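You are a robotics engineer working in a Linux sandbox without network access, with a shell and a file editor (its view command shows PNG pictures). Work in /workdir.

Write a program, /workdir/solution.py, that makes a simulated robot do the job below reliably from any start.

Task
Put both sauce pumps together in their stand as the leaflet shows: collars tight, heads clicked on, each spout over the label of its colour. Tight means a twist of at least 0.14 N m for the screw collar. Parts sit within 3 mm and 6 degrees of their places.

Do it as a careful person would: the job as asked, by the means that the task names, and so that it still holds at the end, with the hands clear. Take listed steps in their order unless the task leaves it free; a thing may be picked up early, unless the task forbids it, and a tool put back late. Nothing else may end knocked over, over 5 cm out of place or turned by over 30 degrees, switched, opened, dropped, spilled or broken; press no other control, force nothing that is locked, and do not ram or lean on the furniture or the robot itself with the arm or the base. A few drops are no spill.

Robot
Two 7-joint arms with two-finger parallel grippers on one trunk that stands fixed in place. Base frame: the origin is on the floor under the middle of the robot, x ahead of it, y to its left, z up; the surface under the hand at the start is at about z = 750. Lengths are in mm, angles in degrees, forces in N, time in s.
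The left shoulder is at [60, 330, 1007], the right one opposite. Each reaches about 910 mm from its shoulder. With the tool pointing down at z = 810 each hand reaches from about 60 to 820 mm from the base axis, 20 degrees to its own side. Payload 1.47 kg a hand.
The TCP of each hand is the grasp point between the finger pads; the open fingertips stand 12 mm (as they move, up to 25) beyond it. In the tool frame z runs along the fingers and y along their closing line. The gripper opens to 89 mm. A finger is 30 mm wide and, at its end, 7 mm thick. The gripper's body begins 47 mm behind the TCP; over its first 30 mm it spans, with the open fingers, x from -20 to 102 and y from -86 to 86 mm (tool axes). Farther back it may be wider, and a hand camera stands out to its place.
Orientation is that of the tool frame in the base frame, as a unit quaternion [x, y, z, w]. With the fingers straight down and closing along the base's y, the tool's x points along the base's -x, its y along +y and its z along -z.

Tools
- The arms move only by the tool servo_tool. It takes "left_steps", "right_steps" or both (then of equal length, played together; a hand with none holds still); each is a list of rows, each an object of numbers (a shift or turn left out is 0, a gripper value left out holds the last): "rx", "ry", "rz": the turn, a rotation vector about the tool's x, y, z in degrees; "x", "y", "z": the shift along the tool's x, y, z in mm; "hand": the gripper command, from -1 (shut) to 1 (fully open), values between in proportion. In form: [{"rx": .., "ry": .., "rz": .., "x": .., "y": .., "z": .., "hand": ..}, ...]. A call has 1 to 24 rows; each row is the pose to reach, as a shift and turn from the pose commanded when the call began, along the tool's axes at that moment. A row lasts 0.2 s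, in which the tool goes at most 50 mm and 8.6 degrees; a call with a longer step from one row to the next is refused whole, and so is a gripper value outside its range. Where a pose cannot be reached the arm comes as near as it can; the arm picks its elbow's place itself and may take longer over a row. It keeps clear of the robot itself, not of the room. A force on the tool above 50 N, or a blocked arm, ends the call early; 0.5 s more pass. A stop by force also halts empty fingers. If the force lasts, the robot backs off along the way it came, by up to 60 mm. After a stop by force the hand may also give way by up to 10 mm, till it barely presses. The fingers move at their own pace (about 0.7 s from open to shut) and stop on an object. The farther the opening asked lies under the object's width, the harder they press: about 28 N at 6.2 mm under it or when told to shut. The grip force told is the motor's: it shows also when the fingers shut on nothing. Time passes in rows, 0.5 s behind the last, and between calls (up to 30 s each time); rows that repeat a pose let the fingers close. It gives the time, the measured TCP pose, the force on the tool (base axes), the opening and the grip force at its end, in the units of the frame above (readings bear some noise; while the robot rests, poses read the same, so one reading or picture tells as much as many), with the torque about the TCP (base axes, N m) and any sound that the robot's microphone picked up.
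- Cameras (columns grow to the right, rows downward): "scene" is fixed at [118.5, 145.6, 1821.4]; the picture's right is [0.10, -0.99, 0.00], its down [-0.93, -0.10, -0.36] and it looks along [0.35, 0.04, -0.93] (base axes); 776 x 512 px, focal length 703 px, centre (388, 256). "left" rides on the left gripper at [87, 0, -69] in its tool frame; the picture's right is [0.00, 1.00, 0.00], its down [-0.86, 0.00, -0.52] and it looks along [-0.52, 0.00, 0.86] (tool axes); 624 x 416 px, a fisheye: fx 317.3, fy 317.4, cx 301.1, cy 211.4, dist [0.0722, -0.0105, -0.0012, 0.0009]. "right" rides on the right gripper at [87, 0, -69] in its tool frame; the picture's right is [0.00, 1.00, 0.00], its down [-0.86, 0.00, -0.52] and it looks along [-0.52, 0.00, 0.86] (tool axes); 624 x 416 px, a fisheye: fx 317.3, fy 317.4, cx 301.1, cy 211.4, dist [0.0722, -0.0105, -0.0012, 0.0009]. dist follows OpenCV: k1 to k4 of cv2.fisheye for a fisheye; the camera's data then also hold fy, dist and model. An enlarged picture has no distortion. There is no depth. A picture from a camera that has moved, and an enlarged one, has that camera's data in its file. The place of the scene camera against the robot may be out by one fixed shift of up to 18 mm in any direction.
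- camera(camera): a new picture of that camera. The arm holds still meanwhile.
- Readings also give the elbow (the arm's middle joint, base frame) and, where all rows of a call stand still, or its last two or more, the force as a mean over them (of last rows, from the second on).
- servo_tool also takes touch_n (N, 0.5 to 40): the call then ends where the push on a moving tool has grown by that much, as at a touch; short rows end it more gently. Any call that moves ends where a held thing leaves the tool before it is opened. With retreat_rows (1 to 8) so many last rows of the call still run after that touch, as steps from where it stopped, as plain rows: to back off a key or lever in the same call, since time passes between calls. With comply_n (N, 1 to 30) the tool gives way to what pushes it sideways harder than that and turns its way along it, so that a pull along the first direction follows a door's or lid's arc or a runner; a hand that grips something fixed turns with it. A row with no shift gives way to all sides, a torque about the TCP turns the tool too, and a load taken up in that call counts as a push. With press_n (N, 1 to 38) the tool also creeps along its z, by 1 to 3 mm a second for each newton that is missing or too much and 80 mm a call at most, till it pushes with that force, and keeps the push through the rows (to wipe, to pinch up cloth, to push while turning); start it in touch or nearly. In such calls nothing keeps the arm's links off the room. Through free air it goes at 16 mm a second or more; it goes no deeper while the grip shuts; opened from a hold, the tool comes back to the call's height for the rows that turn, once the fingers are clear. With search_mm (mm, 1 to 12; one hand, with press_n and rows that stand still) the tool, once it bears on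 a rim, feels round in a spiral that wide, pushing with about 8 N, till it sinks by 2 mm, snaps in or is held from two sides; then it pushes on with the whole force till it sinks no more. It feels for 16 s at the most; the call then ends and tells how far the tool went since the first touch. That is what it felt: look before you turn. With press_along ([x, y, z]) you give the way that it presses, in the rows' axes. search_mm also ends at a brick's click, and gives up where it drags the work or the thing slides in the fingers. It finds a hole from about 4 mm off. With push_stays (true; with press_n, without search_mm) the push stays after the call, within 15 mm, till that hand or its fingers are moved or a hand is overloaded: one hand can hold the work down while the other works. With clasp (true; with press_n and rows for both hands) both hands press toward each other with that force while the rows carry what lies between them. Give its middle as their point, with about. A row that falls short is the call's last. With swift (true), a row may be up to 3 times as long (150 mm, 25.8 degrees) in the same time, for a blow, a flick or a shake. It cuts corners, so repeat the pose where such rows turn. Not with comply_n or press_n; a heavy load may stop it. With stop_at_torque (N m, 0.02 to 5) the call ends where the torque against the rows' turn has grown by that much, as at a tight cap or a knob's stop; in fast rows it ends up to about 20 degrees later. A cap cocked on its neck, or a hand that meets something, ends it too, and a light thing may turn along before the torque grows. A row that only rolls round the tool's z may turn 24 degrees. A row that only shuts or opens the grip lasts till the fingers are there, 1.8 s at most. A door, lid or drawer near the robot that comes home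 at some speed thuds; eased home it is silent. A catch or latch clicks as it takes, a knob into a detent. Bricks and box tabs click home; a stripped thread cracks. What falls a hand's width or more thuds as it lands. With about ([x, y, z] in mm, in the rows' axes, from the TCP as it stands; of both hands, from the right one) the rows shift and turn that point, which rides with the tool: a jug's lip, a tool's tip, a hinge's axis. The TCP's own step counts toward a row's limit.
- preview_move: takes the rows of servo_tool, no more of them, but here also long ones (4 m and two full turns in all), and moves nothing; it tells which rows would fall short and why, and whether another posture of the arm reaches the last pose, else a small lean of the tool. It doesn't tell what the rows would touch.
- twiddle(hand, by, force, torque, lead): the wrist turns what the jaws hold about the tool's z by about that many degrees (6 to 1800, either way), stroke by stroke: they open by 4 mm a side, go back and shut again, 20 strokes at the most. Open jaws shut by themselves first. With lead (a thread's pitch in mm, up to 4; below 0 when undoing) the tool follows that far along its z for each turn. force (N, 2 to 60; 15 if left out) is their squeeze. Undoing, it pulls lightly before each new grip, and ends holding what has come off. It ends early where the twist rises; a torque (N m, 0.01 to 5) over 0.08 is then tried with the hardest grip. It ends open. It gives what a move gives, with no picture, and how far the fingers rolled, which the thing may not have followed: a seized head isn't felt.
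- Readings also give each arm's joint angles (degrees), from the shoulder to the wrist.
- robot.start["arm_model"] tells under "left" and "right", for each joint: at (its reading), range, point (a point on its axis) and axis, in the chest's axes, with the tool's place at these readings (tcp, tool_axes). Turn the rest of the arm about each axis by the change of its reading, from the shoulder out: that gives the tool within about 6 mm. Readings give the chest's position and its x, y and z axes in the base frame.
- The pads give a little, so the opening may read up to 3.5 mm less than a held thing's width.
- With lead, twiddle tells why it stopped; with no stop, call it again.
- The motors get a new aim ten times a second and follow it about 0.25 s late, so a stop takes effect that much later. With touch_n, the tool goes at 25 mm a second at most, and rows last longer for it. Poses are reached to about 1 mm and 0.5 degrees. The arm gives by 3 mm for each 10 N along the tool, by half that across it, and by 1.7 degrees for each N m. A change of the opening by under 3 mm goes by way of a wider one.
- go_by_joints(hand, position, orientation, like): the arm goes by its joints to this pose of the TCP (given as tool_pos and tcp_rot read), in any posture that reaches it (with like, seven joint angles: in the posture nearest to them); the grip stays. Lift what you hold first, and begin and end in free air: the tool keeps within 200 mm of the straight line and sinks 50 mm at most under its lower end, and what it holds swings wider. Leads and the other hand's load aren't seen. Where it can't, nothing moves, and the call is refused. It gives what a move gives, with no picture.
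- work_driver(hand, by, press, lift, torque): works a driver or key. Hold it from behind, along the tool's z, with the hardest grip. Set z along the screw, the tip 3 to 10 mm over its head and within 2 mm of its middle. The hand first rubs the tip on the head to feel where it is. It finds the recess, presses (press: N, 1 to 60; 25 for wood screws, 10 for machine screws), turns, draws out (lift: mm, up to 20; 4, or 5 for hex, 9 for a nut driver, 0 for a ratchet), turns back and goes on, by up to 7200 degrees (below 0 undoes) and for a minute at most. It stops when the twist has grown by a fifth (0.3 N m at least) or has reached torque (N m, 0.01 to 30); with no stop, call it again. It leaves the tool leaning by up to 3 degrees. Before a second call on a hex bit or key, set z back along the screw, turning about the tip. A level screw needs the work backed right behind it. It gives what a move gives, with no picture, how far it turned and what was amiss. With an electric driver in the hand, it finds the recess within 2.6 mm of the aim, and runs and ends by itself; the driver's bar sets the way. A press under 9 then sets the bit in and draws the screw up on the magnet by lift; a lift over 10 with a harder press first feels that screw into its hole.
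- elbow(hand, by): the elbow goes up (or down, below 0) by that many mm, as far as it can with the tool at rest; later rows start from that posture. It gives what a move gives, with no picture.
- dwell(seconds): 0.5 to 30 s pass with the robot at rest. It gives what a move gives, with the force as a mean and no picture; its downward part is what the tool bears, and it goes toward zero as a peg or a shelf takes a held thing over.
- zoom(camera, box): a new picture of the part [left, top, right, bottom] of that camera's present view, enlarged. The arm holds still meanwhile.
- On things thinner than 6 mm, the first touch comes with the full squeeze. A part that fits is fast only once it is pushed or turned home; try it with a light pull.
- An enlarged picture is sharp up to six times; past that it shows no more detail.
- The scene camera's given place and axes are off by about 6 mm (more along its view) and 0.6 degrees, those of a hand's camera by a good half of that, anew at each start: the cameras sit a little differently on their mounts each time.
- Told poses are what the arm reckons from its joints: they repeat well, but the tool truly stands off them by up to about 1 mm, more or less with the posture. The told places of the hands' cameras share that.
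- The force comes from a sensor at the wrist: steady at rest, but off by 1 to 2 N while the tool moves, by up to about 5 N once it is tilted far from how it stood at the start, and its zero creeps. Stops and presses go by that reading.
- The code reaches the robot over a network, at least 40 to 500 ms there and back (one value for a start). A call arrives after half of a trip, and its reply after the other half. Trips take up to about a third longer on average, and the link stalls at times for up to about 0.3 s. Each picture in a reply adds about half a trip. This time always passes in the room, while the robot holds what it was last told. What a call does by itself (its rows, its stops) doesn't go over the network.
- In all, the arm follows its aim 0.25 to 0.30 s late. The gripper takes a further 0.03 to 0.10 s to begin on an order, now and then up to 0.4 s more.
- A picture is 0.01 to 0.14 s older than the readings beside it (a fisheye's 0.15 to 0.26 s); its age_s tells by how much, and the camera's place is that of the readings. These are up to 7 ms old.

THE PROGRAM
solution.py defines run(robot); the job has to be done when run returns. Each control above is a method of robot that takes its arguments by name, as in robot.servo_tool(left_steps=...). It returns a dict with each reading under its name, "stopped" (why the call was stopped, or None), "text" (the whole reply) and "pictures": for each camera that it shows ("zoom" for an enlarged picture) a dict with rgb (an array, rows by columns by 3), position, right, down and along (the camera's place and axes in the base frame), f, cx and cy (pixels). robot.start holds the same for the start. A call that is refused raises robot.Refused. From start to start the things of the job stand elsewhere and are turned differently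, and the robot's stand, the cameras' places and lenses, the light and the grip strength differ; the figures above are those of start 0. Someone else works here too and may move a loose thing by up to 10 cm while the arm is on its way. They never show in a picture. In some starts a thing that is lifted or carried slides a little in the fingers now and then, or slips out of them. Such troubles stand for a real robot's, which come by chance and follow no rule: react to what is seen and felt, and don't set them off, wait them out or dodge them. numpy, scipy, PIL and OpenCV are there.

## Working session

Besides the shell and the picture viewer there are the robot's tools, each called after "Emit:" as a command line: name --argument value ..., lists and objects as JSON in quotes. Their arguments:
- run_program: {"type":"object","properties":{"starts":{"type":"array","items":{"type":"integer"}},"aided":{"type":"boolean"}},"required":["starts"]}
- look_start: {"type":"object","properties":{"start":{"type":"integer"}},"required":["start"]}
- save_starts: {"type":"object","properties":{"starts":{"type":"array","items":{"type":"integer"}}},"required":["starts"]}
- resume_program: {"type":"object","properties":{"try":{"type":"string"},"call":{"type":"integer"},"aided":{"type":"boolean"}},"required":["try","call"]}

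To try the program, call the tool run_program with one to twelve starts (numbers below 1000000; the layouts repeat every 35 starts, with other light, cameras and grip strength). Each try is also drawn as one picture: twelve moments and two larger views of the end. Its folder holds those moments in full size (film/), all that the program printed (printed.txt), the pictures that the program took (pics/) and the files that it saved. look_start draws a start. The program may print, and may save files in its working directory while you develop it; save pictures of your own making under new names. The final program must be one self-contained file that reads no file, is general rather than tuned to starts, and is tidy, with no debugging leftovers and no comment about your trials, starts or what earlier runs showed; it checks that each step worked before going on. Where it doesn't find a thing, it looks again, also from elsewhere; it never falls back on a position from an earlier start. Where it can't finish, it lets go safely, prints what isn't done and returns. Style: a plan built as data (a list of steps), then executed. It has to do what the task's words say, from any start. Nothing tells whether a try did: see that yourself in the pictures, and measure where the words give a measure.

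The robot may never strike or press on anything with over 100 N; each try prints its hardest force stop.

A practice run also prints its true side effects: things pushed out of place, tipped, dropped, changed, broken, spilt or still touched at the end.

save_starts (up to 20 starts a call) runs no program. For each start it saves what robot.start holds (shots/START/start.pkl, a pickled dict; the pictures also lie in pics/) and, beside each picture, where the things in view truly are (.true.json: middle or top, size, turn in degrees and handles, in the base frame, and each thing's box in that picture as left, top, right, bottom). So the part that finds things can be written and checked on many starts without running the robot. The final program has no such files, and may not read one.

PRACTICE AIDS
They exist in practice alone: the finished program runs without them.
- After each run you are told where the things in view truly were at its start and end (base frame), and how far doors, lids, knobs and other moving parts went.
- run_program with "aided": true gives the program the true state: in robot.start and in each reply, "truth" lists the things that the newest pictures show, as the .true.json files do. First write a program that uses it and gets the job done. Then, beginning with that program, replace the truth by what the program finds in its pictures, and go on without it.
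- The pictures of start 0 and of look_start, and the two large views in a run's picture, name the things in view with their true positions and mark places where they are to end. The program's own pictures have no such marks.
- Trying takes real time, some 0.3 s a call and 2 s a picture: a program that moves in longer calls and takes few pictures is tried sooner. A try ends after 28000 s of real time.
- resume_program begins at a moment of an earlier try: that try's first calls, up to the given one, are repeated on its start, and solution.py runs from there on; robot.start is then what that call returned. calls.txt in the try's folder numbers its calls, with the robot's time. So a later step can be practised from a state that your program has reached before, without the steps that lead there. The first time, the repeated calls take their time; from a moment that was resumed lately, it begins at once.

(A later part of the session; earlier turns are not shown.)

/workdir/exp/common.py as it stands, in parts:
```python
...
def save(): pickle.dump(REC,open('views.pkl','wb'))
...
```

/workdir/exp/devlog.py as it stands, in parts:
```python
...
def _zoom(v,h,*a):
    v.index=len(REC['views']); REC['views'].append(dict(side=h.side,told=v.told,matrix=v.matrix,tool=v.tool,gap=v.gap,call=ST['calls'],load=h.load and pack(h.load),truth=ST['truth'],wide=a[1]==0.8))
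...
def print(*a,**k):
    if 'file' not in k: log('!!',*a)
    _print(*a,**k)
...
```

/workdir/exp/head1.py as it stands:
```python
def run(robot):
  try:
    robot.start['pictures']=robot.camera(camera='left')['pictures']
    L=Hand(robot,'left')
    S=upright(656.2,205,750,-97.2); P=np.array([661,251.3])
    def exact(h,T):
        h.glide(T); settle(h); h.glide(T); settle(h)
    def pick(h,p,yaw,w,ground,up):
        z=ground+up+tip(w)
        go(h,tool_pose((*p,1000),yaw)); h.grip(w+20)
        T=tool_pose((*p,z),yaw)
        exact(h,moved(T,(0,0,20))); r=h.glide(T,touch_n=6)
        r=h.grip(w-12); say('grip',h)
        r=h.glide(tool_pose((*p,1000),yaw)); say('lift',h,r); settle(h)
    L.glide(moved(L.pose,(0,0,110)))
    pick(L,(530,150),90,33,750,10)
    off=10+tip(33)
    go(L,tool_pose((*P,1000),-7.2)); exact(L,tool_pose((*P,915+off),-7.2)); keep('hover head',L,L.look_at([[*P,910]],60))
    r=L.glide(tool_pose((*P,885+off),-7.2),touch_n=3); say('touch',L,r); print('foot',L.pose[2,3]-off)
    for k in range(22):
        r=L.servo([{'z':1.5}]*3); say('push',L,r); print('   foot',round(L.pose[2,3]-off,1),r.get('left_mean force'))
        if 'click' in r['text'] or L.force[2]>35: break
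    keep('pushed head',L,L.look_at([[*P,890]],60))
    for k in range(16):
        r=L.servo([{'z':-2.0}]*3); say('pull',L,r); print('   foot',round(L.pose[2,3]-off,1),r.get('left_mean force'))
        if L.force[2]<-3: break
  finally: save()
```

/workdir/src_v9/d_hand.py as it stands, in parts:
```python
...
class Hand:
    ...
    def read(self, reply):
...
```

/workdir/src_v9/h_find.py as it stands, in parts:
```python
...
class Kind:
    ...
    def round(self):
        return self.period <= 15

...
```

Emit:
run_program --starts '[350000,350003,350005,350006,350010,350014,350018,350021,350023,350025,350031,350032]'

```text
start 350000: the program ran to its end; ended at 1269 s after 651 calls; force stops 0; side effects: none; picture: runs/029_start350000/film.png
truly, at the start (base frame, mm): pump stand middle [498.0, 236.0, 774.0], turned 27.0 degrees; sauce jar middle [637.0, 614.0, 802.0], turned -111.0 degrees; jar lid middle [486.0, 565.0, 767.0], turned -14.0 degrees; pump barrel middle [661.0, 103.0, 803.0], turned -66.0 degrees; valve ball middle [572.0, -59.0, 765.0], turned -108.0 degrees; pump spring middle [504.0, 103.0, 781.0], turned 22.0 degrees; pump plunger middle [734.0, -22.0, 784.0], turned 58.0 degrees; sauce jar middle [627.0, 459.0, 802.0], turned 79.0 degrees; jar lid middle [455.0, 401.0, 765.0], turned -70.0 degrees; pump barrel middle [469.0, -88.0, 811.0], turned -165.0 degrees; valve ball middle [649.0, -219.0, 757.0], turned -136.0 degrees; pump spring middle [606.0, -240.0, 781.0], turned 132.0 degrees; pump plunger middle [684.0, -210.0, 758.0], turned 41.0 degrees; screw collar middle [553.0, 69.0, 763.0], turned 107.0 degrees; red pump head middle [486.0, -13.0, 770.0], turned 113.0 degrees; screw collar middle [555.0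, -125.0, 766.0], turned -14.0 degrees
truly, at the end (base frame, mm): pump stand middle [498.0, 236.0, 774.0], turned 27.0 degrees; sauce jar middle [458.0, 215.0, 802.0], turned 27.0 degrees; jar lid middle [458.0, 215.0, 849.0], turned 26.0 degrees; pump barrel middle [458.0, 215.0, 819.0], turned 117.0 degrees; valve ball middle [458.0, 215.0, 775.0], turned -106.0 degrees; pump spring middle [459.0, 215.0, 806.0], turned 21.0 degrees; pump plunger middle [459.0, 215.0, 871.0], turned -170.0 degrees; sauce jar middle [539.0, 257.0, 802.0], turned 27.0 degrees; jar lid middle [539.0, 258.0, 849.0], turned -154.0 degrees; pump barrel middle [539.0, 258.0, 819.0], turned 27.0 degrees; valve ball middle [539.0, 258.0, 775.0], turned -176.0 degrees; pump spring middle [539.0, 258.0, 806.0], turned -69.0 degrees; pump plunger middle [539.0, 257.0, 871.0], turned 7.0 degrees; screw collar middle [458.0, 215.0, 868.0], turned -75.0 degrees; red pump head middle [470.0, 194.0, 907.0], turned 27.0 degrees; screw collar middle [539.0, 258.0, 868.0], turned 68.0 degrees
Both pumps are put together.

start 350003: the program ran to its end; ended at 1260 s after 621 calls; force stops 0; side effects: none; picture: runs/029_start350003/film.png
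truly, at the start (base frame, mm): pump stand middle [515.0, 130.0, 774.0], turned -97.0 degrees; sauce jar middle [594.0, 505.0, 800.0], turned -41.0 degrees; jar lid middle [431.0, 463.0, 767.0], turned 164.0 degrees; pump barrel middle [346.0, -268.0, 811.0], turned -71.0 degrees; valve ball middle [469.0, -37.0, 757.0], turned 131.0 degrees; pump spring middle [364.0, -51.0, 781.0], turned 176.0 degrees; pump plunger middle [395.0, -122.0, 792.0], turned -147.0 degrees; sauce jar middle [544.0, 309.0, 802.0], turned 77.0 degrees; jar lid middle [387.0, 317.0, 767.0], turned -79.0 degrees; pump barrel middle [413.0, -226.0, 811.0], turned 79.0 degrees; valve ball middle [401.0, -24.0, 757.0], turned 100.0 degrees; pump spring middle [629.0, -41.0, 781.0], turned -139.0 degrees; pump plunger middle [458.0, -216.0, 792.0], turned 90.0 degrees; screw collar middle [530.0, -194.0, 766.0], turned -43.0 degrees; red pump head middle [377.0, 66.0, 762.0], turned -101.0 degrees; screw collar middle [636.0, -143.0, 758.0], turned 5.0 degrees
truly, at the end (base frame, mm): pump stand middle [515.0, 130.0, 774.0], turned -97.0 degrees; sauce jar middle [509.0, 85.0, 802.0], turned -98.0 degrees; jar lid middle [521.0, 176.0, 849.0], turned 82.0 degrees; pump barrel middle [521.0, 177.0, 819.0], turned -11.0 degrees; valve ball middle [521.0, 177.0, 775.0], turned -150.0 degrees; pump spring middle [521.0, 177.0, 806.0], turned 26.0 degrees; pump plunger middle [521.0, 177.0, 871.0], turned 66.0 degrees; sauce jar middle [521.0, 176.0, 802.0], turned 82.0 degrees; jar lid middle [509.0, 85.0, 849.0], turned -99.0 degrees; pump barrel middle [510.0, 85.0, 819.0], turned 82.0 degrees; valve ball middle [510.0, 85.0, 775.0], turned -151.0 degrees; pump spring middle [510.0,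 85.0, 806.0], turned -131.0 degrees; pump plunger middle [509.0, 85.0, 871.0], turned 126.0 degrees; screw collar middle [510.0, 85.0, 868.0], turned 56.0 degrees; red pump head middle [498.0, 180.0, 906.0], turned -97.0 degrees; screw collar middle [521.0, 177.0, 868.0], turned 55.0 degrees
Both pumps are put together.

start 350005: the program ran to its end; ended at 1487 s after 712 calls; force stops 0; side effects: none; picture: runs/029_start350005/film.png
truly, at the start (base frame, mm): pump stand middle [501.0, 106.0, 774.0], turned -105.0 degrees; sauce jar middle [594.0, 466.0, 802.0], turned -82.0 degrees; jar lid middle [492.0, 520.0, 765.0], turned -13.0 degrees; pump barrel middle [460.0, -110.0, 811.0], turned 2.0 degrees; valve ball middle [592.0, -142.0, 765.0], turned -89.0 degrees; pump spring middle [714.0, -341.0, 781.0], turned 153.0 degrees; pump plunger middle [702.0, -47.0, 784.0], turned 75.0 degrees; sauce jar middle [751.0, 445.0, 794.0], turned -26.0 degrees; jar lid middle [529.0, 285.0, 765.0], turned 38.0 degrees; pump barrel middle [589.0, -184.0, 811.0], turned -96.0 degrees; valve ball middle [719.0, 36.0, 757.0], turned -38.0 degrees; pump spring middle [450.0, -231.0, 789.0], turned 93.0 degrees; pump plunger middle [657.0, -254.0, 792.0], turned 7.0 degrees; screw collar middle [657.0, 202.0, 758.0], turned -56.0 degrees; red pump head middle [513.0, -202.0, 770.0], turned -41.0 degrees; screw collar middle [653.0, -327.0, 758.0], turned -2.0 degrees
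truly, at the end (base frame, mm): pump stand middle [501.0, 106.0, 774.0], turned -105.0 degrees; sauce jar middle [513.0, 150.0, 802.0], turned -106.0 degrees; jar lid middle [489.0, 62.0, 849.0], turned -107.0 degrees; pump barrel middle [514.0, 152.0, 819.0], turned 165.0 degrees; valve ball middle [489.0, 63.0, 775.0], turned -36.0 degrees; pump spring middle [514.0, 152.0, 806.0], turned -152.0 degrees; pump plunger middle [489.0, 63.0, 871.0], turned -34.0 degrees; sauce jar middle [489.0, 62.0, 802.0], turned 74.0 degrees; jar lid middle [514.0, 151.0, 849.0], turned 74.0 degrees; pump barrel middle [489.0, 63.0, 819.0], turned 72.0 degrees; pump spring middle [489.0, 63.0, 806.0], turned 131.0 degrees; pump plunger middle [513.0, 152.0, 871.0], turned -130.0 degrees; screw collar middle [489.0, 63.0, 868.0], turned 105.0 degrees; red pump head middle [491.0, 159.0, 906.0], turned -106.0 degrees; screw collar middle [514.0, 152.0, 868.0], turned -136.0 degrees; green pump head middle [466.0, 70.0, 906.0], turned -106.0 degrees
While trying to fit the barrel of the green pump: the barrel slipped out of the fingers.
While trying to tighten the collar of the red pump: the collar did not go down tight.
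Both pumps are put together.

start 350006: the program ran to its end; ended at 1240 s after 652 calls; force stops 0; side effects: none; picture: runs/029_start350006/film.png
truly, at the start (base frame, mm): pump stand middle [602.0, 201.0, 774.0], turned -92.0 degrees; sauce jar middle [461.0, 253.0, 794.0], turned 124.0 degrees; jar lid middle [656.0, 405.0, 767.0], turned 104.0 degrees; pump barrel middle [718.0, 153.0, 803.0], turned -56.0 degrees; valve ball middle [432.0, 181.0, 757.0], turned -8.0 degrees; pump spring middle [649.0, 65.0, 781.0], turned 39.0 degrees; pump plunger middle [457.0, 133.0, 784.0], turned -18.0 degrees; sauce jar middle [429.0, 395.0, 799.0], turned 5.0 degrees; jar lid middle [694.0, 529.0, 767.0], turned -12.0 degrees; pump barrel middle [604.0, -130.0, 811.0], turned 17.0 degrees; valve ball middle [639.0, 10.0, 765.0], turned -22.0 degrees; pump spring middle [644.0, -342.0, 781.0], turned -159.0 degrees; pump plunger middle [624.0, -25.0, 792.0], turned -156.0 degrees; screw collar middle [588.0, -318.0, 758.0], turned -44.0 degrees; red pump head middle [525.0, 30.0, 766.0], turned -137.0 degrees; screw collar middle [692.0, -25.0, 766.0], turned 50.0 degrees
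truly, at the end (base frame, mm): pump stand middle [602.0, 201.0, 774.0], turned -92.0 degrees; sauce jar middle [604.0, 247.0, 802.0], turned 87.0 degrees; jar lid middle [601.0, 155.0, 849.0], turned 86.0 degrees; pump barrel middle [605.0, 247.0, 819.0], turned 85.0 degrees; valve ball middle [605.0, 247.0, 775.0], turned 34.0 degrees; pump spring middle [605.0, 246.0, 806.0], turned -143.0 degrees; pump plunger middle [605.0, 246.0, 871.0], turned -174.0 degrees; sauce jar middle [601.0, 155.0, 802.0], turned 87.0 degrees; jar lid middle [605.0, 247.0, 849.0], turned -94.0 degrees; pump barrel middle [601.0, 156.0, 819.0], turned -4.0 degrees; valve ball middle [601.0, 156.0, 775.0], turned 83.0 degrees; pump spring middle [601.0, 156.0, 806.0], turned -15.0 degrees; pump plunger middle [601.0, 156.0, 871.0], turned -143.0 degrees; screw collar middle [601.0, 156.0, 868.0], turned 117.0 degrees; red pump head middle [581.0, 247.0, 906.0], turned -93.0 degrees; screw collar middle [605.0, 247.0, 868.0], turned 116.0 degrees
Both pumps are put together.

start 350010: the program ran to its end; ended at 1557 s after 733 calls; force stops 0; side effects: none; picture: runs/029_start350010/film.png
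truly, at the start (base frame, mm): pump stand middle [748.0, 189.0, 774.0], turned 74.0 degrees; sauce jar middle [801.0, 590.0, 799.0], turned 176.0 degrees; jar lid middle [608.0, 497.0, 767.0], turned 39.0 degrees; pump barrel middle [791.0, -74.0, 811.0], turned 33.0 degrees; valve ball middle [758.0, 48.0, 757.0], turned 0.0 degrees; pump spring middle [629.0, -135.0, 789.0], turned -165.0 degrees; pump plunger middle [525.0, 56.0, 784.0], turned 82.0 degrees; sauce jar middle [712.0, 599.0, 799.0], turned 156.0 degrees; jar lid middle [653.0, 366.0, 767.0], turned -168.0 degrees; pump barrel middle [598.0, -338.0, 803.0], turned 65.0 degrees; valve ball middle [606.0, 154.0, 757.0], turned 171.0 degrees; pump spring middle [756.0, -240.0, 781.0], turned -93.0 degrees; pump plunger middle [640.0, -75.0, 792.0], turned 75.0 degrees; screw collar middle [550.0, 174.0, 758.0], turned 89.0 degrees; red pump head middle [755.0, -321.0, 762.0], turned -15.0 degrees; screw collar middle [525.0, -225.0, 762.0], turned 116.0 degrees
truly, at the end (base frame, mm): pump stand middle [748.0, 189.0, 774.0], turned 74.0 degrees; sauce jar middle [760.0, 233.0, 802.0], turned -107.0 degrees; jar lid middle [760.0, 233.0, 849.0], turned 72.0 degrees; pump barrel middle [761.0, 234.0, 819.0], turned -19.0 degrees; valve ball middle [761.0, 234.0, 775.0], turned 17.0 degrees; pump spring middle [735.0, 143.0, 806.0], turned -170.0 degrees; pump plunger middle [735.0, 143.0, 871.0], turned -116.0 degrees; sauce jar middle [735.0, 145.0, 802.0], turned 73.0 degrees; jar lid middle [735.0, 144.0, 849.0], turned -108.0 degrees; pump barrel middle [735.0, 144.0, 819.0], turned 71.0 degrees; valve ball middle [735.0, 144.0, 775.0], turned 139.0 degrees; pump spring middle [760.0, 234.0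, 806.0], turned 27.0 degrees; pump plunger middle [761.0, 233.0, 871.0], turned -17.0 degrees; screw collar middle [761.0, 234.0, 868.0], turned -48.0 degrees; red pump head middle [757.0, 136.0, 907.0], turned 73.0 degrees; screw collar middle [735.0, 144.0, 868.0], turned 176.0 degrees
Both pumps are put together.

start 350014: the program ran to its end; ended at 2045 s after 923 calls; force stops 0; side effects: none; picture: runs/029_start350014/film.png
truly, at the start (base frame, mm): pump stand middle [615.0, 235.0, 774.0], turned -90.0 degrees; sauce jar middle [752.0, 523.0, 798.0], turned -25.0 degrees; jar lid middle [618.0, 373.0, 763.0], turned 89.0 degrees; pump barrel middle [639.0, -181.0, 811.0], turned 178.0 degrees; valve ball middle [576.0, 112.0, 757.0], turned -109.0 degrees; pump spring middle [683.0, -94.0, 789.0], turned -33.0 degrees; pump plunger middle [429.0, 60.0, 784.0], turned -5.0 degrees; sauce jar middle [466.0, 597.0, 802.0], turned 92.0 degrees; jar lid middle [468.0, 243.0, 759.0], turned 56.0 degrees; pump barrel middle [605.0, 89.0, 785.0], turned -7.0 degrees; valve ball middle [695.0, -44.0, 765.0], turned 45.0 degrees; pump spring middle [632.0, -87.0, 789.0], turned 18.0 degrees; pump plunger middle [624.0, -245.0, 784.0], turned 77.0 degrees; screw collar middle [438.0, -137.0, 764.0], turned 125.0 degrees; red pump head middle [489.0, -43.0, 770.0], turned 58.0 degrees; screw collar middle [683.0, 93.0, 758.0], turned 94.0 degrees
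truly, at the end (base frame, mm): pump stand middle [615.0, 235.0, 774.0], turned -90.0 degrees; sauce jar middle [615.0, 189.0, 802.0], turned -91.0 degrees; jar lid middle [615.0, 190.0, 849.0], turned 89.0 degrees; pump barrel middle [615.0, 280.0, 819.0], turned -92.0 degrees; pump plunger middle [615.0, 281.0, 871.0], turned -156.0 degrees; sauce jar middle [615.0, 281.0, 802.0], turned 89.0 degrees; jar lid middle [615.0, 281.0, 849.0], turned -91.0 degrees; pump barrel middle [615.0, 190.0, 819.0], turned 179.0 degrees; pump spring middle [615.0, 190.0, 806.0], turned -107.0 degrees; pump plunger middle [615.0, 190.0, 871.0], turned 29.0 degrees; screw collar middle [615.0, 190.0, 868.0], turned -157.0 degrees; red pump head middle [592.0, 281.0, 906.0], turned -90.0 degrees; screw collar middle [615.0, 280.0, 868.0], turned -73.0 degrees; green pump head middle [592.0, 189.0, 906.0], turned -90.0 degrees
While trying to fit the barrel of the green pump: the barrel slipped out of the fingers.
While trying to fit the barrel of the green pump: the barrel is not where it was thought to be.
While trying to fit the spring of the green pump: the spring is not where it was thought to be.
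While trying to fit the spring of the green pump: no spring is in sight that can be taken.
While trying to tighten the collar of the green pump: the collar did not go down tight.
Both pumps are put together.

start 350018: the program ran to its end; ended at 1480 s after 751 calls; force stops 0; side effects: none; picture: runs/029_start350018/film.png
truly, at the start (base frame, mm): pump stand middle [484.0, 233.0, 774.0], turned 73.0 degrees; sauce jar middle [626.0, 567.0, 799.0], turned -80.0 degrees; jar lid middle [614.0, 451.0, 764.0], turned -159.0 degrees; pump barrel middle [455.0, -226.0, 811.0], turned 96.0 degrees; valve ball middle [332.0, 237.0, 757.0], turned -81.0 degrees; pump spring middle [368.0, -67.0, 789.0], turned 116.0 degrees; pump plunger middle [549.0, -226.0, 792.0], turned 81.0 degrees; sauce jar middle [448.0, 424.0, 802.0], turned -28.0 degrees; jar lid middle [343.0, 135.0, 759.0], turned -9.0 degrees; pump barrel middle [620.0, -54.0, 803.0], turned 175.0 degrees; valve ball middle [493.0, -60.0, 765.0], turned -42.0 degrees; pump spring middle [434.0, 76.0, 781.0], turned -42.0 degrees; pump plunger middle [620.0, -169.0, 786.0], turned 120.0 degrees; screw collar middle [528.0, 86.0, 758.0], turned 95.0 degrees; red pump head middle [515.0, -137.0, 770.0], turned 169.0 degrees; screw collar middle [371.0, -282.0, 758.0], turned -138.0 degrees
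truly, at the end (base frame, mm): pump stand middle [484.0, 233.0, 774.0], turned 73.0 degrees; sauce jar middle [499.0, 277.0, 802.0], turned -108.0 degrees; jar lid middle [499.0, 277.0, 849.0], turned -109.0 degrees; pump barrel middle [471.0, 190.0, 819.0], turned 162.0 degrees; valve ball middle [471.0, 190.0, 775.0], turned -44.0 degrees; pump spring middle [499.0, 277.0, 807.0], turned -21.0 degrees; pump plunger middle [472.0, 190.0, 871.0], turned -60.0 degrees; sauce jar middle [471.0, 189.0, 802.0], turned -108.0 degrees; jar lid middle [471.0, 189.0, 849.0], turned 71.0 degrees; pump barrel middle [499.0, 277.0, 819.0], turned 162.0 degrees; valve ball middle [499.0, 277.0, 775.0], turned 111.0 degrees; pump spring middle [471.0, 190.0, 806.0], turned 138.0 degrees; pump plunger middle [500.0, 277.0, 872.0], turned -137.0 degrees; screw collar middle [471.0, 190.0, 868.0], turned 91.0 degrees; red pump head middle [493.0, 183.0, 907.0], turned 72.0 degrees; screw collar middle [499.0, 277.0, 868.0], turned -21.0 degrees
While trying to fit the jar of the green pump: the jar is not where it was thought to be.
While trying to fit the plunger of the green pump: the plunger is not where it was thought to be.
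While trying to fit the plunger of the green pump: the plunger is not where it was thought to be.
Both pumps are put together.

start 350021: the program ran to its end; ended at 1423 s after 685 calls; force stops 0; side effects: none; picture: runs/029_start350021/film.png
truly, at the start (base frame, mm): pump stand middle [462.0, 268.0, 774.0], turned -7.0 degrees; sauce jar middle [691.0, 553.0, 798.0], turned 6.0 degrees; jar lid middle [474.0, 626.0, 765.0], turned 90.0 degrees; pump barrel middle [400.0, 138.0, 803.0], turned 137.0 degrees; valve ball middle [620.0, 76.0, 757.0], turned 68.0 degrees; pump spring middle [490.0, 96.0, 781.0], turned -25.0 degrees; pump plunger middle [416.0, -32.0, 792.0], turned -104.0 degrees; sauce jar middle [600.0, 453.0, 802.0], turned -94.0 degrees; jar lid middle [445.0, 538.0, 767.0], turned 90.0 degrees; pump barrel middle [560.0, -55.0, 811.0], turned 127.0 degrees; valve ball middle [623.0, -78.0, 765.0], turned -13.0 degrees; pump spring middle [685.0, 197.0, 781.0], turned -103.0 degrees; pump plunger middle [691.0, 151.0, 784.0], turned 168.0 degrees; screw collar middle [471.0, 33.0, 766.0], turned -81.0 degrees; red pump head middle [362.0, -115.0, 761.0], turned -56.0 degrees; screw collar middle [607.0, 224.0, 758.0], turned -84.0 degrees
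truly, at the end (base frame, mm): pump stand middle [462.0, 268.0, 774.0], turned -7.0 degrees; sauce jar middle [508.0, 263.0, 802.0], turned 173.0 degrees; jar lid middle [508.0, 262.0, 849.0], turned 172.0 degrees; pump barrel middle [417.0, 274.0, 819.0], turned -8.0 degrees; valve ball middle [417.0, 274.0, 775.0], turned 70.0 degrees; pump spring middle [417.0, 274.0, 806.0], turned 4.0 degrees; pump plunger middle [508.0, 262.0, 871.0], turned 110.0 degrees; sauce jar middle [417.0, 274.0, 802.0], turned -7.0 degrees; jar lid middle [417.0, 274.0, 849.0], turned -8.0 degrees; pump barrel middle [507.0, 262.0, 819.0], turned -10.0 degrees; valve ball middle [507.0, 262.0, 775.0], turned 81.0 degrees; pump spring middle [508.0, 262.0, 806.0], turned -107.0 degrees; pump plunger middle [417.0, 273.0, 871.0], turned -8.0 degrees; screw collar middle [417.0, 274.0, 868.0], turned 138.0 degrees; red pump head middle [413.0, 250.0, 906.0], turned -7.0 degrees; screw collar middle [507.0, 262.0, 868.0], turned -18.0 degrees
While trying to fit the barrel of the green pump: the barrel slipped out of the fingers.
Both pumps are put together.

start 350023: the program ran to its end; ended at 1734 s after 912 calls; force stops 0; side effects: none; picture: runs/029_start350023/film.png
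truly, at the start (base frame, mm): pump stand middle [665.0, 235.0, 774.0], turned -90.0 degrees; sauce jar middle [607.0, 573.0, 802.0], turned -101.0 degrees; jar lid middle [723.0, 402.0, 767.0], turned -100.0 degrees; pump barrel middle [518.0, 128.0, 803.0], turned 99.0 degrees; valve ball middle [641.0, -130.0, 765.0], turned 59.0 degrees; pump spring middle [786.0, 130.0, 781.0], turned -131.0 degrees; pump plunger middle [765.0, 183.0, 784.0], turned -122.0 degrees; sauce jar middle [518.0, 246.0, 794.0], turned 138.0 degrees; jar lid middle [559.0, 398.0, 765.0], turned 175.0 degrees; pump barrel middle [722.0, -67.0, 811.0], turned -160.0 degrees; valve ball middle [458.0, -73.0, 757.0], turned -111.0 degrees; pump spring middle [680.0, 33.0, 789.0], turned -159.0 degrees; pump plunger middle [549.0, -256.0, 784.0], turned 51.0 degrees; screw collar middle [704.0, -274.0, 758.0], turned 85.0 degrees; red pump head middle [641.0, 99.0, 762.0], turned -93.0 degrees; screw collar middle [629.0, -238.0, 758.0], turned 90.0 degrees
truly, at the end (base frame, mm): pump stand middle [665.0, 235.0, 774.0], turned -90.0 degrees; sauce jar middle [665.0, 189.0, 802.0], turned -91.0 degrees; jar lid middle [666.0, 189.0, 849.0], turned -91.0 degrees; pump barrel middle [665.0, 283.0, 819.0], turned -91.0 degrees; valve ball middle [665.0, 283.0, 775.0], turned 63.0 degrees; pump spring middle [667.0, 190.0, 806.0], turned 128.0 degrees; pump plunger middle [665.0, 283.0, 872.0], turned -33.0 degrees; sauce jar middle [665.0, 281.0, 802.0], turned 90.0 degrees; jar lid middle [665.0, 282.0, 849.0], turned 90.0 degrees; pump barrel middle [666.0, 190.0, 819.0], turned 177.0 degrees; valve ball middle [666.0, 190.0, 775.0], turned -131.0 degrees; pump spring middle [664.0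, 283.0, 807.0], turned -114.0 degrees; pump plunger middle [666.0, 190.0, 871.0], turned -13.0 degrees; screw collar middle [666.0, 190.0, 868.0], turned -165.0 degrees; red pump head middle [642.0, 284.0, 907.0], turned -90.0 degrees; screw collar middle [665.0, 283.0, 868.0], turned -137.0 degrees
While trying to fit the ball of the green pump: no ball is in sight that can be taken.
While trying to fit the spring of the green pump: the spring slipped out of the fingers.
While trying to fit the spring of the green pump: the spring slipped out of the fingers.
Both pumps are put together.

start 350025: the program ran to its end; ended at 1279 s after 631 calls; force stops 0; side effects: none; picture: runs/029_start350025/film.png
truly, at the start (base frame, mm): pump stand middle [501.0, 109.0, 774.0], turned -100.0 degrees; sauce jar middle [613.0, 432.0, 802.0], turned -108.0 degrees; jar lid middle [474.0, 500.0, 767.0], turned -85.0 degrees; pump barrel middle [573.0, -160.0, 811.0], turned 83.0 degrees; valve ball middle [488.0, -194.0, 765.0], turned 80.0 degrees; pump spring middle [597.0, -367.0, 781.0], turned 118.0 degrees; pump plunger middle [627.0, 148.0, 784.0], turned 137.0 degrees; sauce jar middle [579.0, 305.0, 799.0], turned -91.0 degrees; jar lid middle [434.0, 289.0, 765.0], turned -170.0 degrees; pump barrel middle [376.0, -79.0, 803.0], turned -157.0 degrees; valve ball middle [394.0, 124.0, 757.0], turned 137.0 degrees; pump spring middle [616.0, -158.0, 789.0], turned 2.0 degrees; pump plunger middle [589.0, -321.0, 784.0], turned 174.0 degrees; screw collar middle [518.0, -359.0, 758.0], turned 28.0 degrees; red pump head middle [616.0, 38.0, 762.0], turned 3.0 degrees; screw collar middle [418.0, -289.0, 763.0], turned -174.0 degrees
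truly, at the end (base frame, mm): pump stand middle [501.0, 109.0, 774.0], turned -100.0 degrees; sauce jar middle [509.0, 154.0, 802.0], turned -101.0 degrees; jar lid middle [493.0, 64.0, 849.0], turned -101.0 degrees; pump barrel middle [492.0, 65.0, 819.0], turned 79.0 degrees; valve ball middle [509.0, 155.0, 775.0], turned 119.0 degrees; pump spring middle [509.0, 155.0, 806.0], turned 5.0 degrees; pump plunger middle [492.0, 64.0, 871.0], turned -23.0 degrees; sauce jar middle [493.0, 64.0, 802.0], turned -101.0 degrees; jar lid middle [509.0, 154.0, 849.0], turned 79.0 degrees; pump barrel middle [509.0, 155.0, 819.0], turned -101.0 degrees; valve ball middle [492.0, 65.0, 775.0], turned -92.0 degrees; pump spring middle [492.0, 65.0, 806.0], turned -7.0 degrees; pump plunger middle [509.0, 155.0, 871.0], turned -137.0 degrees; screw collar middle [509.0, 155.0, 868.0], turned -103.0 degrees; red pump head middle [487.0, 159.0, 906.0], turned -101.0 degrees; screw collar middle [492.0, 65.0, 868.0], turned 38.0 degrees
Both pumps are put together.

start 350031: the program ran to its end; ended at 1282 s after 647 calls; force stops 0; side effects: none; picture: runs/029_start350031/film.png
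truly, at the start (base frame, mm): pump stand middle [716.0, 141.0, 774.0], turned -98.0 degrees; sauce jar middle [782.0, 422.0, 798.0], turned -115.0 degrees; jar lid middle [527.0, 515.0, 767.0], turned 48.0 degrees; pump barrel middle [531.0, -56.0, 811.0], turned 65.0 degrees; valve ball middle [473.0, 191.0, 757.0], turned -15.0 degrees; pump spring middle [588.0, -333.0, 781.0], turned 16.0 degrees; pump plunger middle [617.0, -29.0, 784.0], turned 54.0 degrees; sauce jar middle [639.0, 352.0, 802.0], turned 10.0 degrees; jar lid middle [559.0, 242.0, 759.0], turned 103.0 degrees; pump barrel middle [470.0, -211.0, 803.0], turned 92.0 degrees; valve ball middle [614.0, -168.0, 765.0], turned -12.0 degrees; pump spring middle [783.0, -101.0, 759.0], turned 91.0 degrees; pump plunger middle [554.0, 5.0, 784.0], turned 164.0 degrees; screw collar middle [639.0, -294.0, 763.0], turned -167.0 degrees; red pump head middle [519.0, 63.0, 762.0], turned -81.0 degrees; screw collar middle [735.0, -335.0, 758.0], turned 34.0 degrees
truly, at the end (base frame, mm): pump stand middle [716.0, 141.0, 774.0], turned -98.0 degrees; sauce jar middle [709.0, 95.0, 802.0], turned -99.0 degrees; jar lid middle [722.0, 187.0, 849.0], turned 81.0 degrees; pump barrel middle [723.0, 188.0, 819.0], turned -11.0 degrees; valve ball middle [723.0, 188.0, 775.0], turned 4.0 degrees; pump spring middle [722.0, 188.0, 806.0], turned 135.0 degrees; pump plunger middle [710.0, 96.0, 872.0], turned -90.0 degrees; sauce jar middle [722.0, 187.0, 802.0], turned -99.0 degrees; jar lid middle [709.0, 96.0, 849.0], turned 80.0 degrees; pump barrel middle [709.0, 96.0, 819.0], turned -98.0 degrees; valve ball middle [709.0, 96.0, 775.0], turned 19.0 degrees; pump plunger middle [722.0, 188.0, 871.0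], turned -12.0 degrees; screw collar middle [723.0, 188.0, 868.0], turned -76.0 degrees; red pump head middle [699.0, 192.0, 906.0], turned -99.0 degrees; screw collar middle [709.0, 96.0, 868.0], turned -173.0 degrees; green pump head middle [688.0, 100.0, 907.0], turned -98.0 degrees
Both pumps are put together.

start 350032: the program ran to its end; ended at 1326 s after 686 calls; force stops 0; side effects: none; picture: runs/029_start350032/film.png
truly, at the start (base frame, mm): pump stand middle [556.0, 188.0, 774.0], turned -178.0 degrees; sauce jar middle [684.0, 513.0, 799.0], turned 62.0 degrees; jar lid middle [492.0, 550.0, 767.0], turned 37.0 degrees; pump barrel middle [594.0, -201.0, 811.0], turned 2.0 degrees; valve ball middle [686.0, 14.0, 757.0], turned -91.0 degrees; pump spring middle [365.0, -13.0, 781.0], turned 79.0 degrees; pump plunger middle [535.0, -291.0, 784.0], turned -147.0 degrees; sauce jar middle [558.0, 352.0, 800.0], turned 135.0 degrees; jar lid middle [419.0, 427.0, 767.0], turned -6.0 degrees; pump barrel middle [539.0, 42.0, 803.0], turned -60.0 degrees; valve ball middle [497.0, 97.0, 757.0], turned 76.0 degrees; pump spring middle [639.0, -274.0, 781.0], turned -178.0 degrees; pump plunger middle [448.0, 51.0, 784.0], turned -90.0 degrees; screw collar middle [444.0, -296.0, 758.0], turned 88.0 degrees; red pump head middle [404.0, -121.0, 770.0], turned 37.0 degrees; screw collar middle [607.0, 56.0, 758.0], turned 89.0 degrees
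truly, at the end (base frame, mm): pump stand middle [556.0, 188.0, 774.0], turned -178.0 degrees; sauce jar middle [602.0, 190.0, 802.0], turned -178.0 degrees; jar lid middle [602.0, 190.0, 849.0], turned -179.0 degrees; pump barrel middle [511.0, 186.0, 819.0], turned -177.0 degrees; valve ball middle [602.0, 190.0, 775.0], turned 2.0 degrees; pump spring middle [602.0, 190.0, 806.0], turned -59.0 degrees; pump plunger middle [511.0, 186.0, 871.0], turned -114.0 degrees; sauce jar middle [510.0, 186.0, 802.0], turned -178.0 degrees; jar lid middle [510.0, 186.0, 849.0], turned 1.0 degrees; pump barrel middle [602.0, 190.0, 819.0], turned -90.0 degrees; valve ball middle [511.0, 186.0, 775.0], turned 13.0 degrees; pump spring middle [511.0, 186.0, 806.0], turned -139.0 degrees; pump plunger middle [602.0, 190.0, 871.0], turned -77.0 degrees; screw collar middle [511.0, 186.0, 868.0], turned -174.0 degrees; red pump head middle [601.0, 213.0, 907.0], turned -178.0 degrees; screw collar middle [602.0, 190.0, 868.0], turned 72.0 degrees
While trying to fit the collar of the red pump: the collar slipped out of the fingers.
Both pumps are put together.
```

```bash
cd /workdir; ls runs/029_start350005 | head -20; for s in 350005 350014; do echo $s; grep -n -i "twiddle" runs/029_start$s/calls.txt | cut -c1-330; done; head -5 runs/029_start350005/calls.txt | cut -c1-300
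```

```text
calls.txt
film
film.png
pics
printed.txt
solution.py
350005
570:570 1126.6 s twiddle
571:571 1166.6 s twiddle
588:588 1202.2 s twiddle
634:634 1326.2 s twiddle
635:635 1353.7 s twiddle
350014
782:782 1684.7 s twiddle
783:783 1721.5 s twiddle
828:828 1843.5 s twiddle
829:829 1883.7 s twiddle
846:846 1919.5 s twiddle
1 3.4 s go_by_joints
2 5.5 s go_by_joints
3 7.1 s servo_tool
4 8.3 s dwell
5 8.6 s zoom
```

View /workdir/runs/029_start350014/film.png

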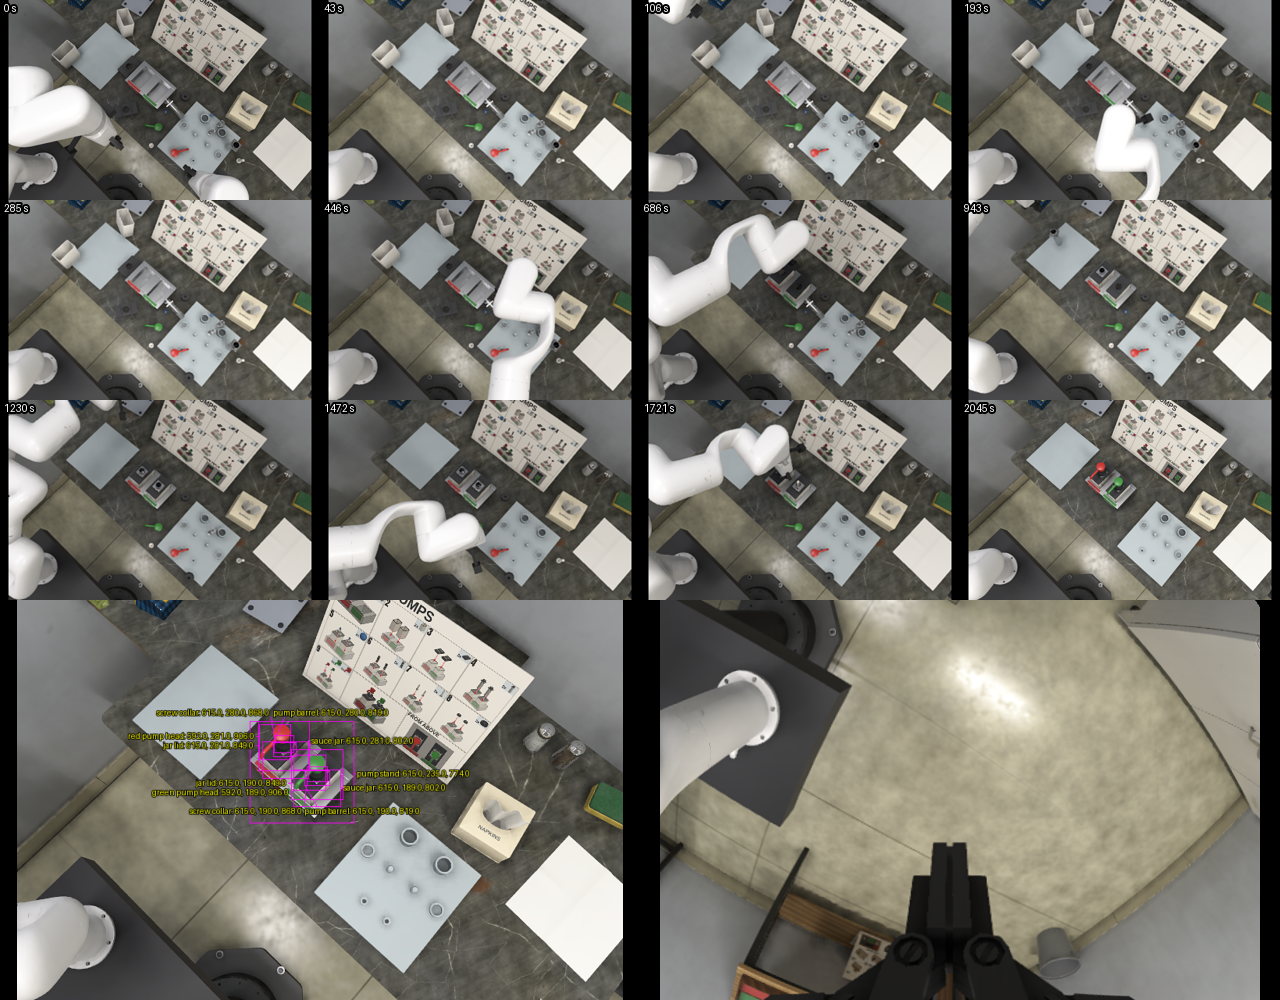

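```bash
cd /workdir && cat > solution.py <<'E'
import numpy as np
def brief(r):
    return [l for l in r['text'].split('\n') if l and not l.startswith(('left_','right_','chest','left joints','right joints','clock','pictures','truth'))]
def breakaway(robot, side):
    r = robot.servo_tool(**{side+'_steps': [{'hand': -1}]})
    m0 = robot.dwell(seconds=0.5)[side+'_moment'][2]
    out = []
    for k in range(14):
        r = robot.servo_tool(**{side+'_steps': [{'rz': -1.0}]*3})
        out.append(round(r[side+'_moment'][2]-m0, 3))
    print('undo twist per degree', out, 'grip', r[side+'_grip_force'])
    robot.servo_tool(**{side+'_steps': [{'hand': 0.25}]})
    robot.servo_tool(**{side+'_steps': [{'rz': 7}, {'rz': 14}]})
def run(robot):
    s = robot.start
    print(brief(s))
    side = min(('left', 'right'), key=lambda h: s[h+'_tool_pos'][2])
    print(side, s[side+'_tool_pos'], s[side+'_finger_gap'])
    breakaway(robot, side)
    for k in range(4):
        r = robot.twiddle(hand=side, by=720, force=20, torque=0.25, lead=2)
        print(brief(r))
        breakaway(robot, side)
E
```

```text
(no output)
```

Emit:
resume_program --try "029_start350005" --call 571

```text
start 350005: the program ran to its end; ended at 1467 s after 94 calls; force stops 0; side effects: none; picture: runs/030_start350005/film.png
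truly, at the start (base frame, mm): pump stand middle [501.0, 106.0, 774.0], turned -105.0 degrees; sauce jar middle [594.0, 466.0, 802.0], turned -82.0 degrees; jar lid middle [492.0, 520.0, 765.0], turned -13.0 degrees; pump barrel middle [460.0, -110.0, 811.0], turned 2.0 degrees; valve ball middle [592.0, -142.0, 765.0], turned -89.0 degrees; pump spring middle [714.0, -341.0, 781.0], turned 153.0 degrees; pump plunger middle [702.0, -47.0, 784.0], turned 75.0 degrees; sauce jar middle [751.0, 445.0, 794.0], turned -26.0 degrees; jar lid middle [529.0, 285.0, 765.0], turned 38.0 degrees; pump barrel middle [589.0, -184.0, 811.0], turned -96.0 degrees; valve ball middle [719.0, 36.0, 757.0], turned -38.0 degrees; pump spring middle [450.0, -231.0, 789.0], turned 93.0 degrees; pump plunger middle [657.0, -254.0, 792.0], turned 7.0 degrees; screw collar middle [657.0, 202.0, 758.0], turned -56.0 degrees; red pump head middle [513.0, -202.0, 770.0], turned -41.0 degrees; screw collar middle [653.0, -327.0, 758.0], turned -2.0 degrees
truly, at the end (base frame, mm): pump stand middle [501.0, 106.0, 774.0], turned -105.0 degrees; sauce jar middle [513.0, 150.0, 802.0], turned -106.0 degrees; jar lid middle [489.0, 63.0, 849.0], turned -105.0 degrees; pump barrel middle [512.0, 150.0, 819.0], turned 162.0 degrees; valve ball middle [490.0, 63.0, 775.0], turned -34.0 degrees; pump spring middle [512.0, 149.0, 806.0], turned 73.0 degrees; pump plunger middle [489.0, 63.0, 871.0], turned -31.0 degrees; sauce jar middle [490.0, 62.0, 802.0], turned 75.0 degrees; jar lid middle [512.0, 150.0, 849.0], turned 74.0 degrees; pump barrel middle [490.0, 63.0, 819.0], turned 74.0 degrees; pump spring middle [489.0, 63.0, 806.0], turned 134.0 degrees; pump plunger middle [512.0, 149.0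, 871.0], turned -47.0 degrees; screw collar middle [657.0, 202.0, 758.0], turned -56.0 degrees; red pump head middle [512.0, -203.0, 770.0], turned -41.0 degrees; screw collar middle [512.0, 150.0, 868.0], turned -140.0 degrees; green pump head middle [463.0, -298.0, 766.0], turned 160.0 degrees
['fingers rolled: 375.0', 'strokes: 4', 'stopped: the grip shut on nothing']
left [511.2, 150.0, 902.8] 9.9
undo twist per degree [0.01, 0.01, 0.01, 0.0, 0.01, 0.01, 0.01, 0.01, 0.01, 0.01, 0.01, 0.01, 0.01, 0.01] grip 28.5
['fingers rolled: 720.0', 'strokes: 5']
undo twist per degree [0.0, -0.01, -0.01, 0.0, 0.0, 0.0, 0.0, 0.0, 0.0, 0.0, -0.01, -0.01, -0.01, -0.01] grip 27.9
['fingers rolled: 720.0', 'strokes: 5']
undo twist per degree [0.0, 0.0, 0.0, -0.01, -0.01, 0.0, 0.0, 0.0, 0.01, 0.0, -0.01, 0.0, -0.01, 0.0] grip 27.9
['fingers rolled: 720.0', 'strokes: 5']
undo twist per degree [0.0, -0.01, -0.01, 0.0, 0.0, -0.01, 0.0, -0.01, 0.0, 0.0, -0.01, -0.01, -0.01, 0.0] grip 28.1
['fingers rolled: 720.0', 'strokes: 5']
undo twist per degree [-0.01, 0.0, 0.0, -0.01, 0.0, 0.01, 0.0, 0.0, 0.0, -0.01, -0.01, 0.0, 0.0, -0.01] grip 28.2
```

```bash
cd /workdir && python3 - <<'E'
s=open('solution.py').read()
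s=s.replace("""    breakaway(robot, side)
    for k in range(4):
""","""    robot.servo_tool(**{side+'_steps': [{'hand': 0.25}]})
    r = robot.servo_tool(**{side+'_steps': [{'z': 5}, {'z': 11}]}, touch_n=5)
    print(r[side+'_tool_pos'], r[side+'_tcp_rot'], r[side+'_joint angles'])
    breakaway(robot, side)
    for k in range(4):
""").replace("print(brief(r))","print(brief(r), r[side+'_tool_pos'], r[side+'_finger_gap'])").replace("'grip', r[side+'_grip_force']","'grip', r[side+'_grip_force'], r[side+'_finger_gap']").replace("range(14)","range(16)")
open('solution.py','w').write(s)
E
```

```text
(no output)
```

Emit:
resume_program --try "029_start350005" --call 571

```text
start 350005: the program ran to its end; ended at 1356 s after 106 calls; force stops 0; side effects: none; picture: runs/031_start350005/film.png
truly, at the start (base frame, mm): pump stand middle [501.0, 106.0, 774.0], turned -105.0 degrees; sauce jar middle [594.0, 466.0, 802.0], turned -82.0 degrees; jar lid middle [492.0, 520.0, 765.0], turned -13.0 degrees; pump barrel middle [460.0, -110.0, 811.0], turned 2.0 degrees; valve ball middle [592.0, -142.0, 765.0], turned -89.0 degrees; pump spring middle [714.0, -341.0, 781.0], turned 153.0 degrees; pump plunger middle [702.0, -47.0, 784.0], turned 75.0 degrees; sauce jar middle [751.0, 445.0, 794.0], turned -26.0 degrees; jar lid middle [529.0, 285.0, 765.0], turned 38.0 degrees; pump barrel middle [589.0, -184.0, 811.0], turned -96.0 degrees; valve ball middle [719.0, 36.0, 757.0], turned -38.0 degrees; pump spring middle [450.0, -231.0, 789.0], turned 93.0 degrees; pump plunger middle [657.0, -254.0, 792.0], turned 7.0 degrees; screw collar middle [657.0, 202.0, 758.0], turned -56.0 degrees; red pump head middle [513.0, -202.0, 770.0],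 turned -41.0 degrees; screw collar middle [653.0, -327.0, 758.0], turned -2.0 degrees
truly, at the end (base frame, mm): pump stand middle [501.0, 106.0, 774.0], turned -105.0 degrees; sauce jar middle [514.0, 150.0, 802.0], turned -104.0 degrees; jar lid middle [489.0, 63.0, 849.0], turned -105.0 degrees; pump barrel middle [514.0, 151.0, 819.0], turned 168.0 degrees; pump plunger middle [489.0, 63.0, 871.0], turned -31.0 degrees; sauce jar middle [490.0, 62.0, 802.0], turned 75.0 degrees; jar lid middle [514.0, 150.0, 849.0], turned 76.0 degrees; pump barrel middle [490.0, 63.0, 819.0], turned 74.0 degrees; pump plunger middle [514.0, 150.0, 871.0], turned -128.0 degrees; screw collar middle [657.0, 202.0, 758.0], turned -56.0 degrees; red pump head middle [512.0, -203.0, 770.0], turned -41.0 degrees; screw collar middle [514.0, 151.0, 868.0], turned -125.0 degrees; green pump head middle [463.0, -298.0, 766.0], turned 160.0 degrees; jar drying board middle [570.0, 415.0, 754.0], turned -90.0 degrees; pump drying board middle [557.0, -166.0, 766.0], turned -91.0 degrees; sauce pump leaflet middle [882.0, 142.0, 883.0], turned -92.0 degrees
['fingers rolled: 375.0', 'strokes: 4', 'stopped: the grip shut on nothing']
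left [511.2, 150.0, 902.8] 9.9
[511.2, 150.1, 891.0] [0.968, 0.248, 0.024, -0.012] [14.9, 7.3, 8.1, 121.7, -5.0, 49.8, 54.8]
undo twist per degree [0.0, -0.02, -0.07, -0.15, -0.23, -0.24, -0.24, -0.23, -0.23, -0.25, -0.25, -0.24, -0.22, -0.2, -0.19, -0.19] grip 28.2 37.0
['fingers rolled: 10.0', 'strokes: 2', 'stopped: the twist at the wrist rose to the torque asked for'] [511.0, 150.2, 892.0] 56.8
undo twist per degree [-0.01, -0.03, -0.03, -0.03, -0.06, -0.2, -0.27, -0.25, -0.26, -0.25, -0.25, -0.26, -0.25, -0.24, -0.21, -0.22] grip 27.2 38.0
['fingers rolled: 10.0', 'strokes: 2', 'stopped: the twist at the wrist rose to the torque asked for'] [511.2, 150.1, 892.8] 55.1
undo twist per degree [0.0, 0.01, 0.01, -0.02, 0.0, -0.04, -0.02, -0.17, -0.23, -0.24, -0.24, -0.24, -0.23, -0.23, -0.24, -0.22] grip 27.5 37.0
['fingers rolled: 10.0', 'strokes: 2', 'stopped: the twist at the wrist rose to the torque asked for'] [510.7, 150.8, 892.7] 56.8
undo twist per degree [0.0, 0.01, -0.01, -0.01, -0.02, -0.11, -0.24, -0.23, -0.24, -0.23, -0.24, -0.24, -0.23, -0.23, -0.22, -0.2] grip 27.7 37.6
['fingers rolled: 10.0', 'strokes: 2', 'stopped: the twist at the wrist rose to the torque asked for'] [511.2, 152.1, 894.2] 55.4
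undo twist per degree [-0.01, -0.02, -0.02, -0.02, -0.04, -0.05, -0.14, -0.23, -0.24, -0.25, -0.24, -0.25, -0.24, -0.22, -0.23, -0.22] grip 28.1 37.6
```

```bash
cd /workdir && cp solution_v9.py solution.py
cat > t_ends.py <<'E'
import sys,glob,os
from PIL import Image,ImageDraw
runs=sorted(glob.glob(f'runs/{sys.argv[1]}_*')); W=Image.new('RGB',(4*400,400*((len(runs)+3)//4)))
for i,r in enumerate(runs):
    f=sorted(glob.glob(r+'/pics/*_zoom.png'),key=lambda f:int(os.path.basename(f).split('_')[0]))[-1]
    im=Image.open(f).convert('RGB').resize((400,400)); ImageDraw.Draw(im).text((4,4),r.split('start')[1],fill=(255,255,0),font_size=18); W.paste(im,(400*(i%4),400*(i//4)))
W.save(f'v/ends_{sys.argv[1]}.png')
E
python3 t_ends.py 029; cat exp/drops.py; ls exp
```

```text
# ======================= development: lets go of parts on the way, to practise the recovery
_dice=np.random.default_rng(int(time.time()*1000)%100000); DROP=dict(p=0.2,left=3,rows=None)
def _picked(r,w,m):
    DROP['rows']=int(_dice.integers(1,26)) if DROP['left'] and _dice.uniform()<DROP['p'] else None
hook(Fitter,'pick',after=_picked)
_follow=Hand.follow
def _dropping(h,path,**o):
    path=list(path)
    if h.load and DROP['rows'] is not None:
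        if o: DROP['rows']=None
        elif len(path)<DROP['rows']: DROP['rows']-=len(path)
        else:
            _follow(h,path[:DROP['rows']]); DROP['rows']=None; DROP['left']-=1
            log('FORCED DROP',h.load.kind.name,h.held[:3,3])
            h.robot.servo_tool(**{f'{h.side}_steps':[{'hand':min(1,2*(h.load.width+10)/OPEN_GAP-1)}]}); h.robot.dwell(seconds=1); h.grip(0)
    return _follow(h,path,**o)
Hand.follow=_dropping
asm1.py
collect.py
collect2.py
common.py
devlog.py
drop_top.py
drops.py
head1.py
show.py
thread1.py
thread2.py
```

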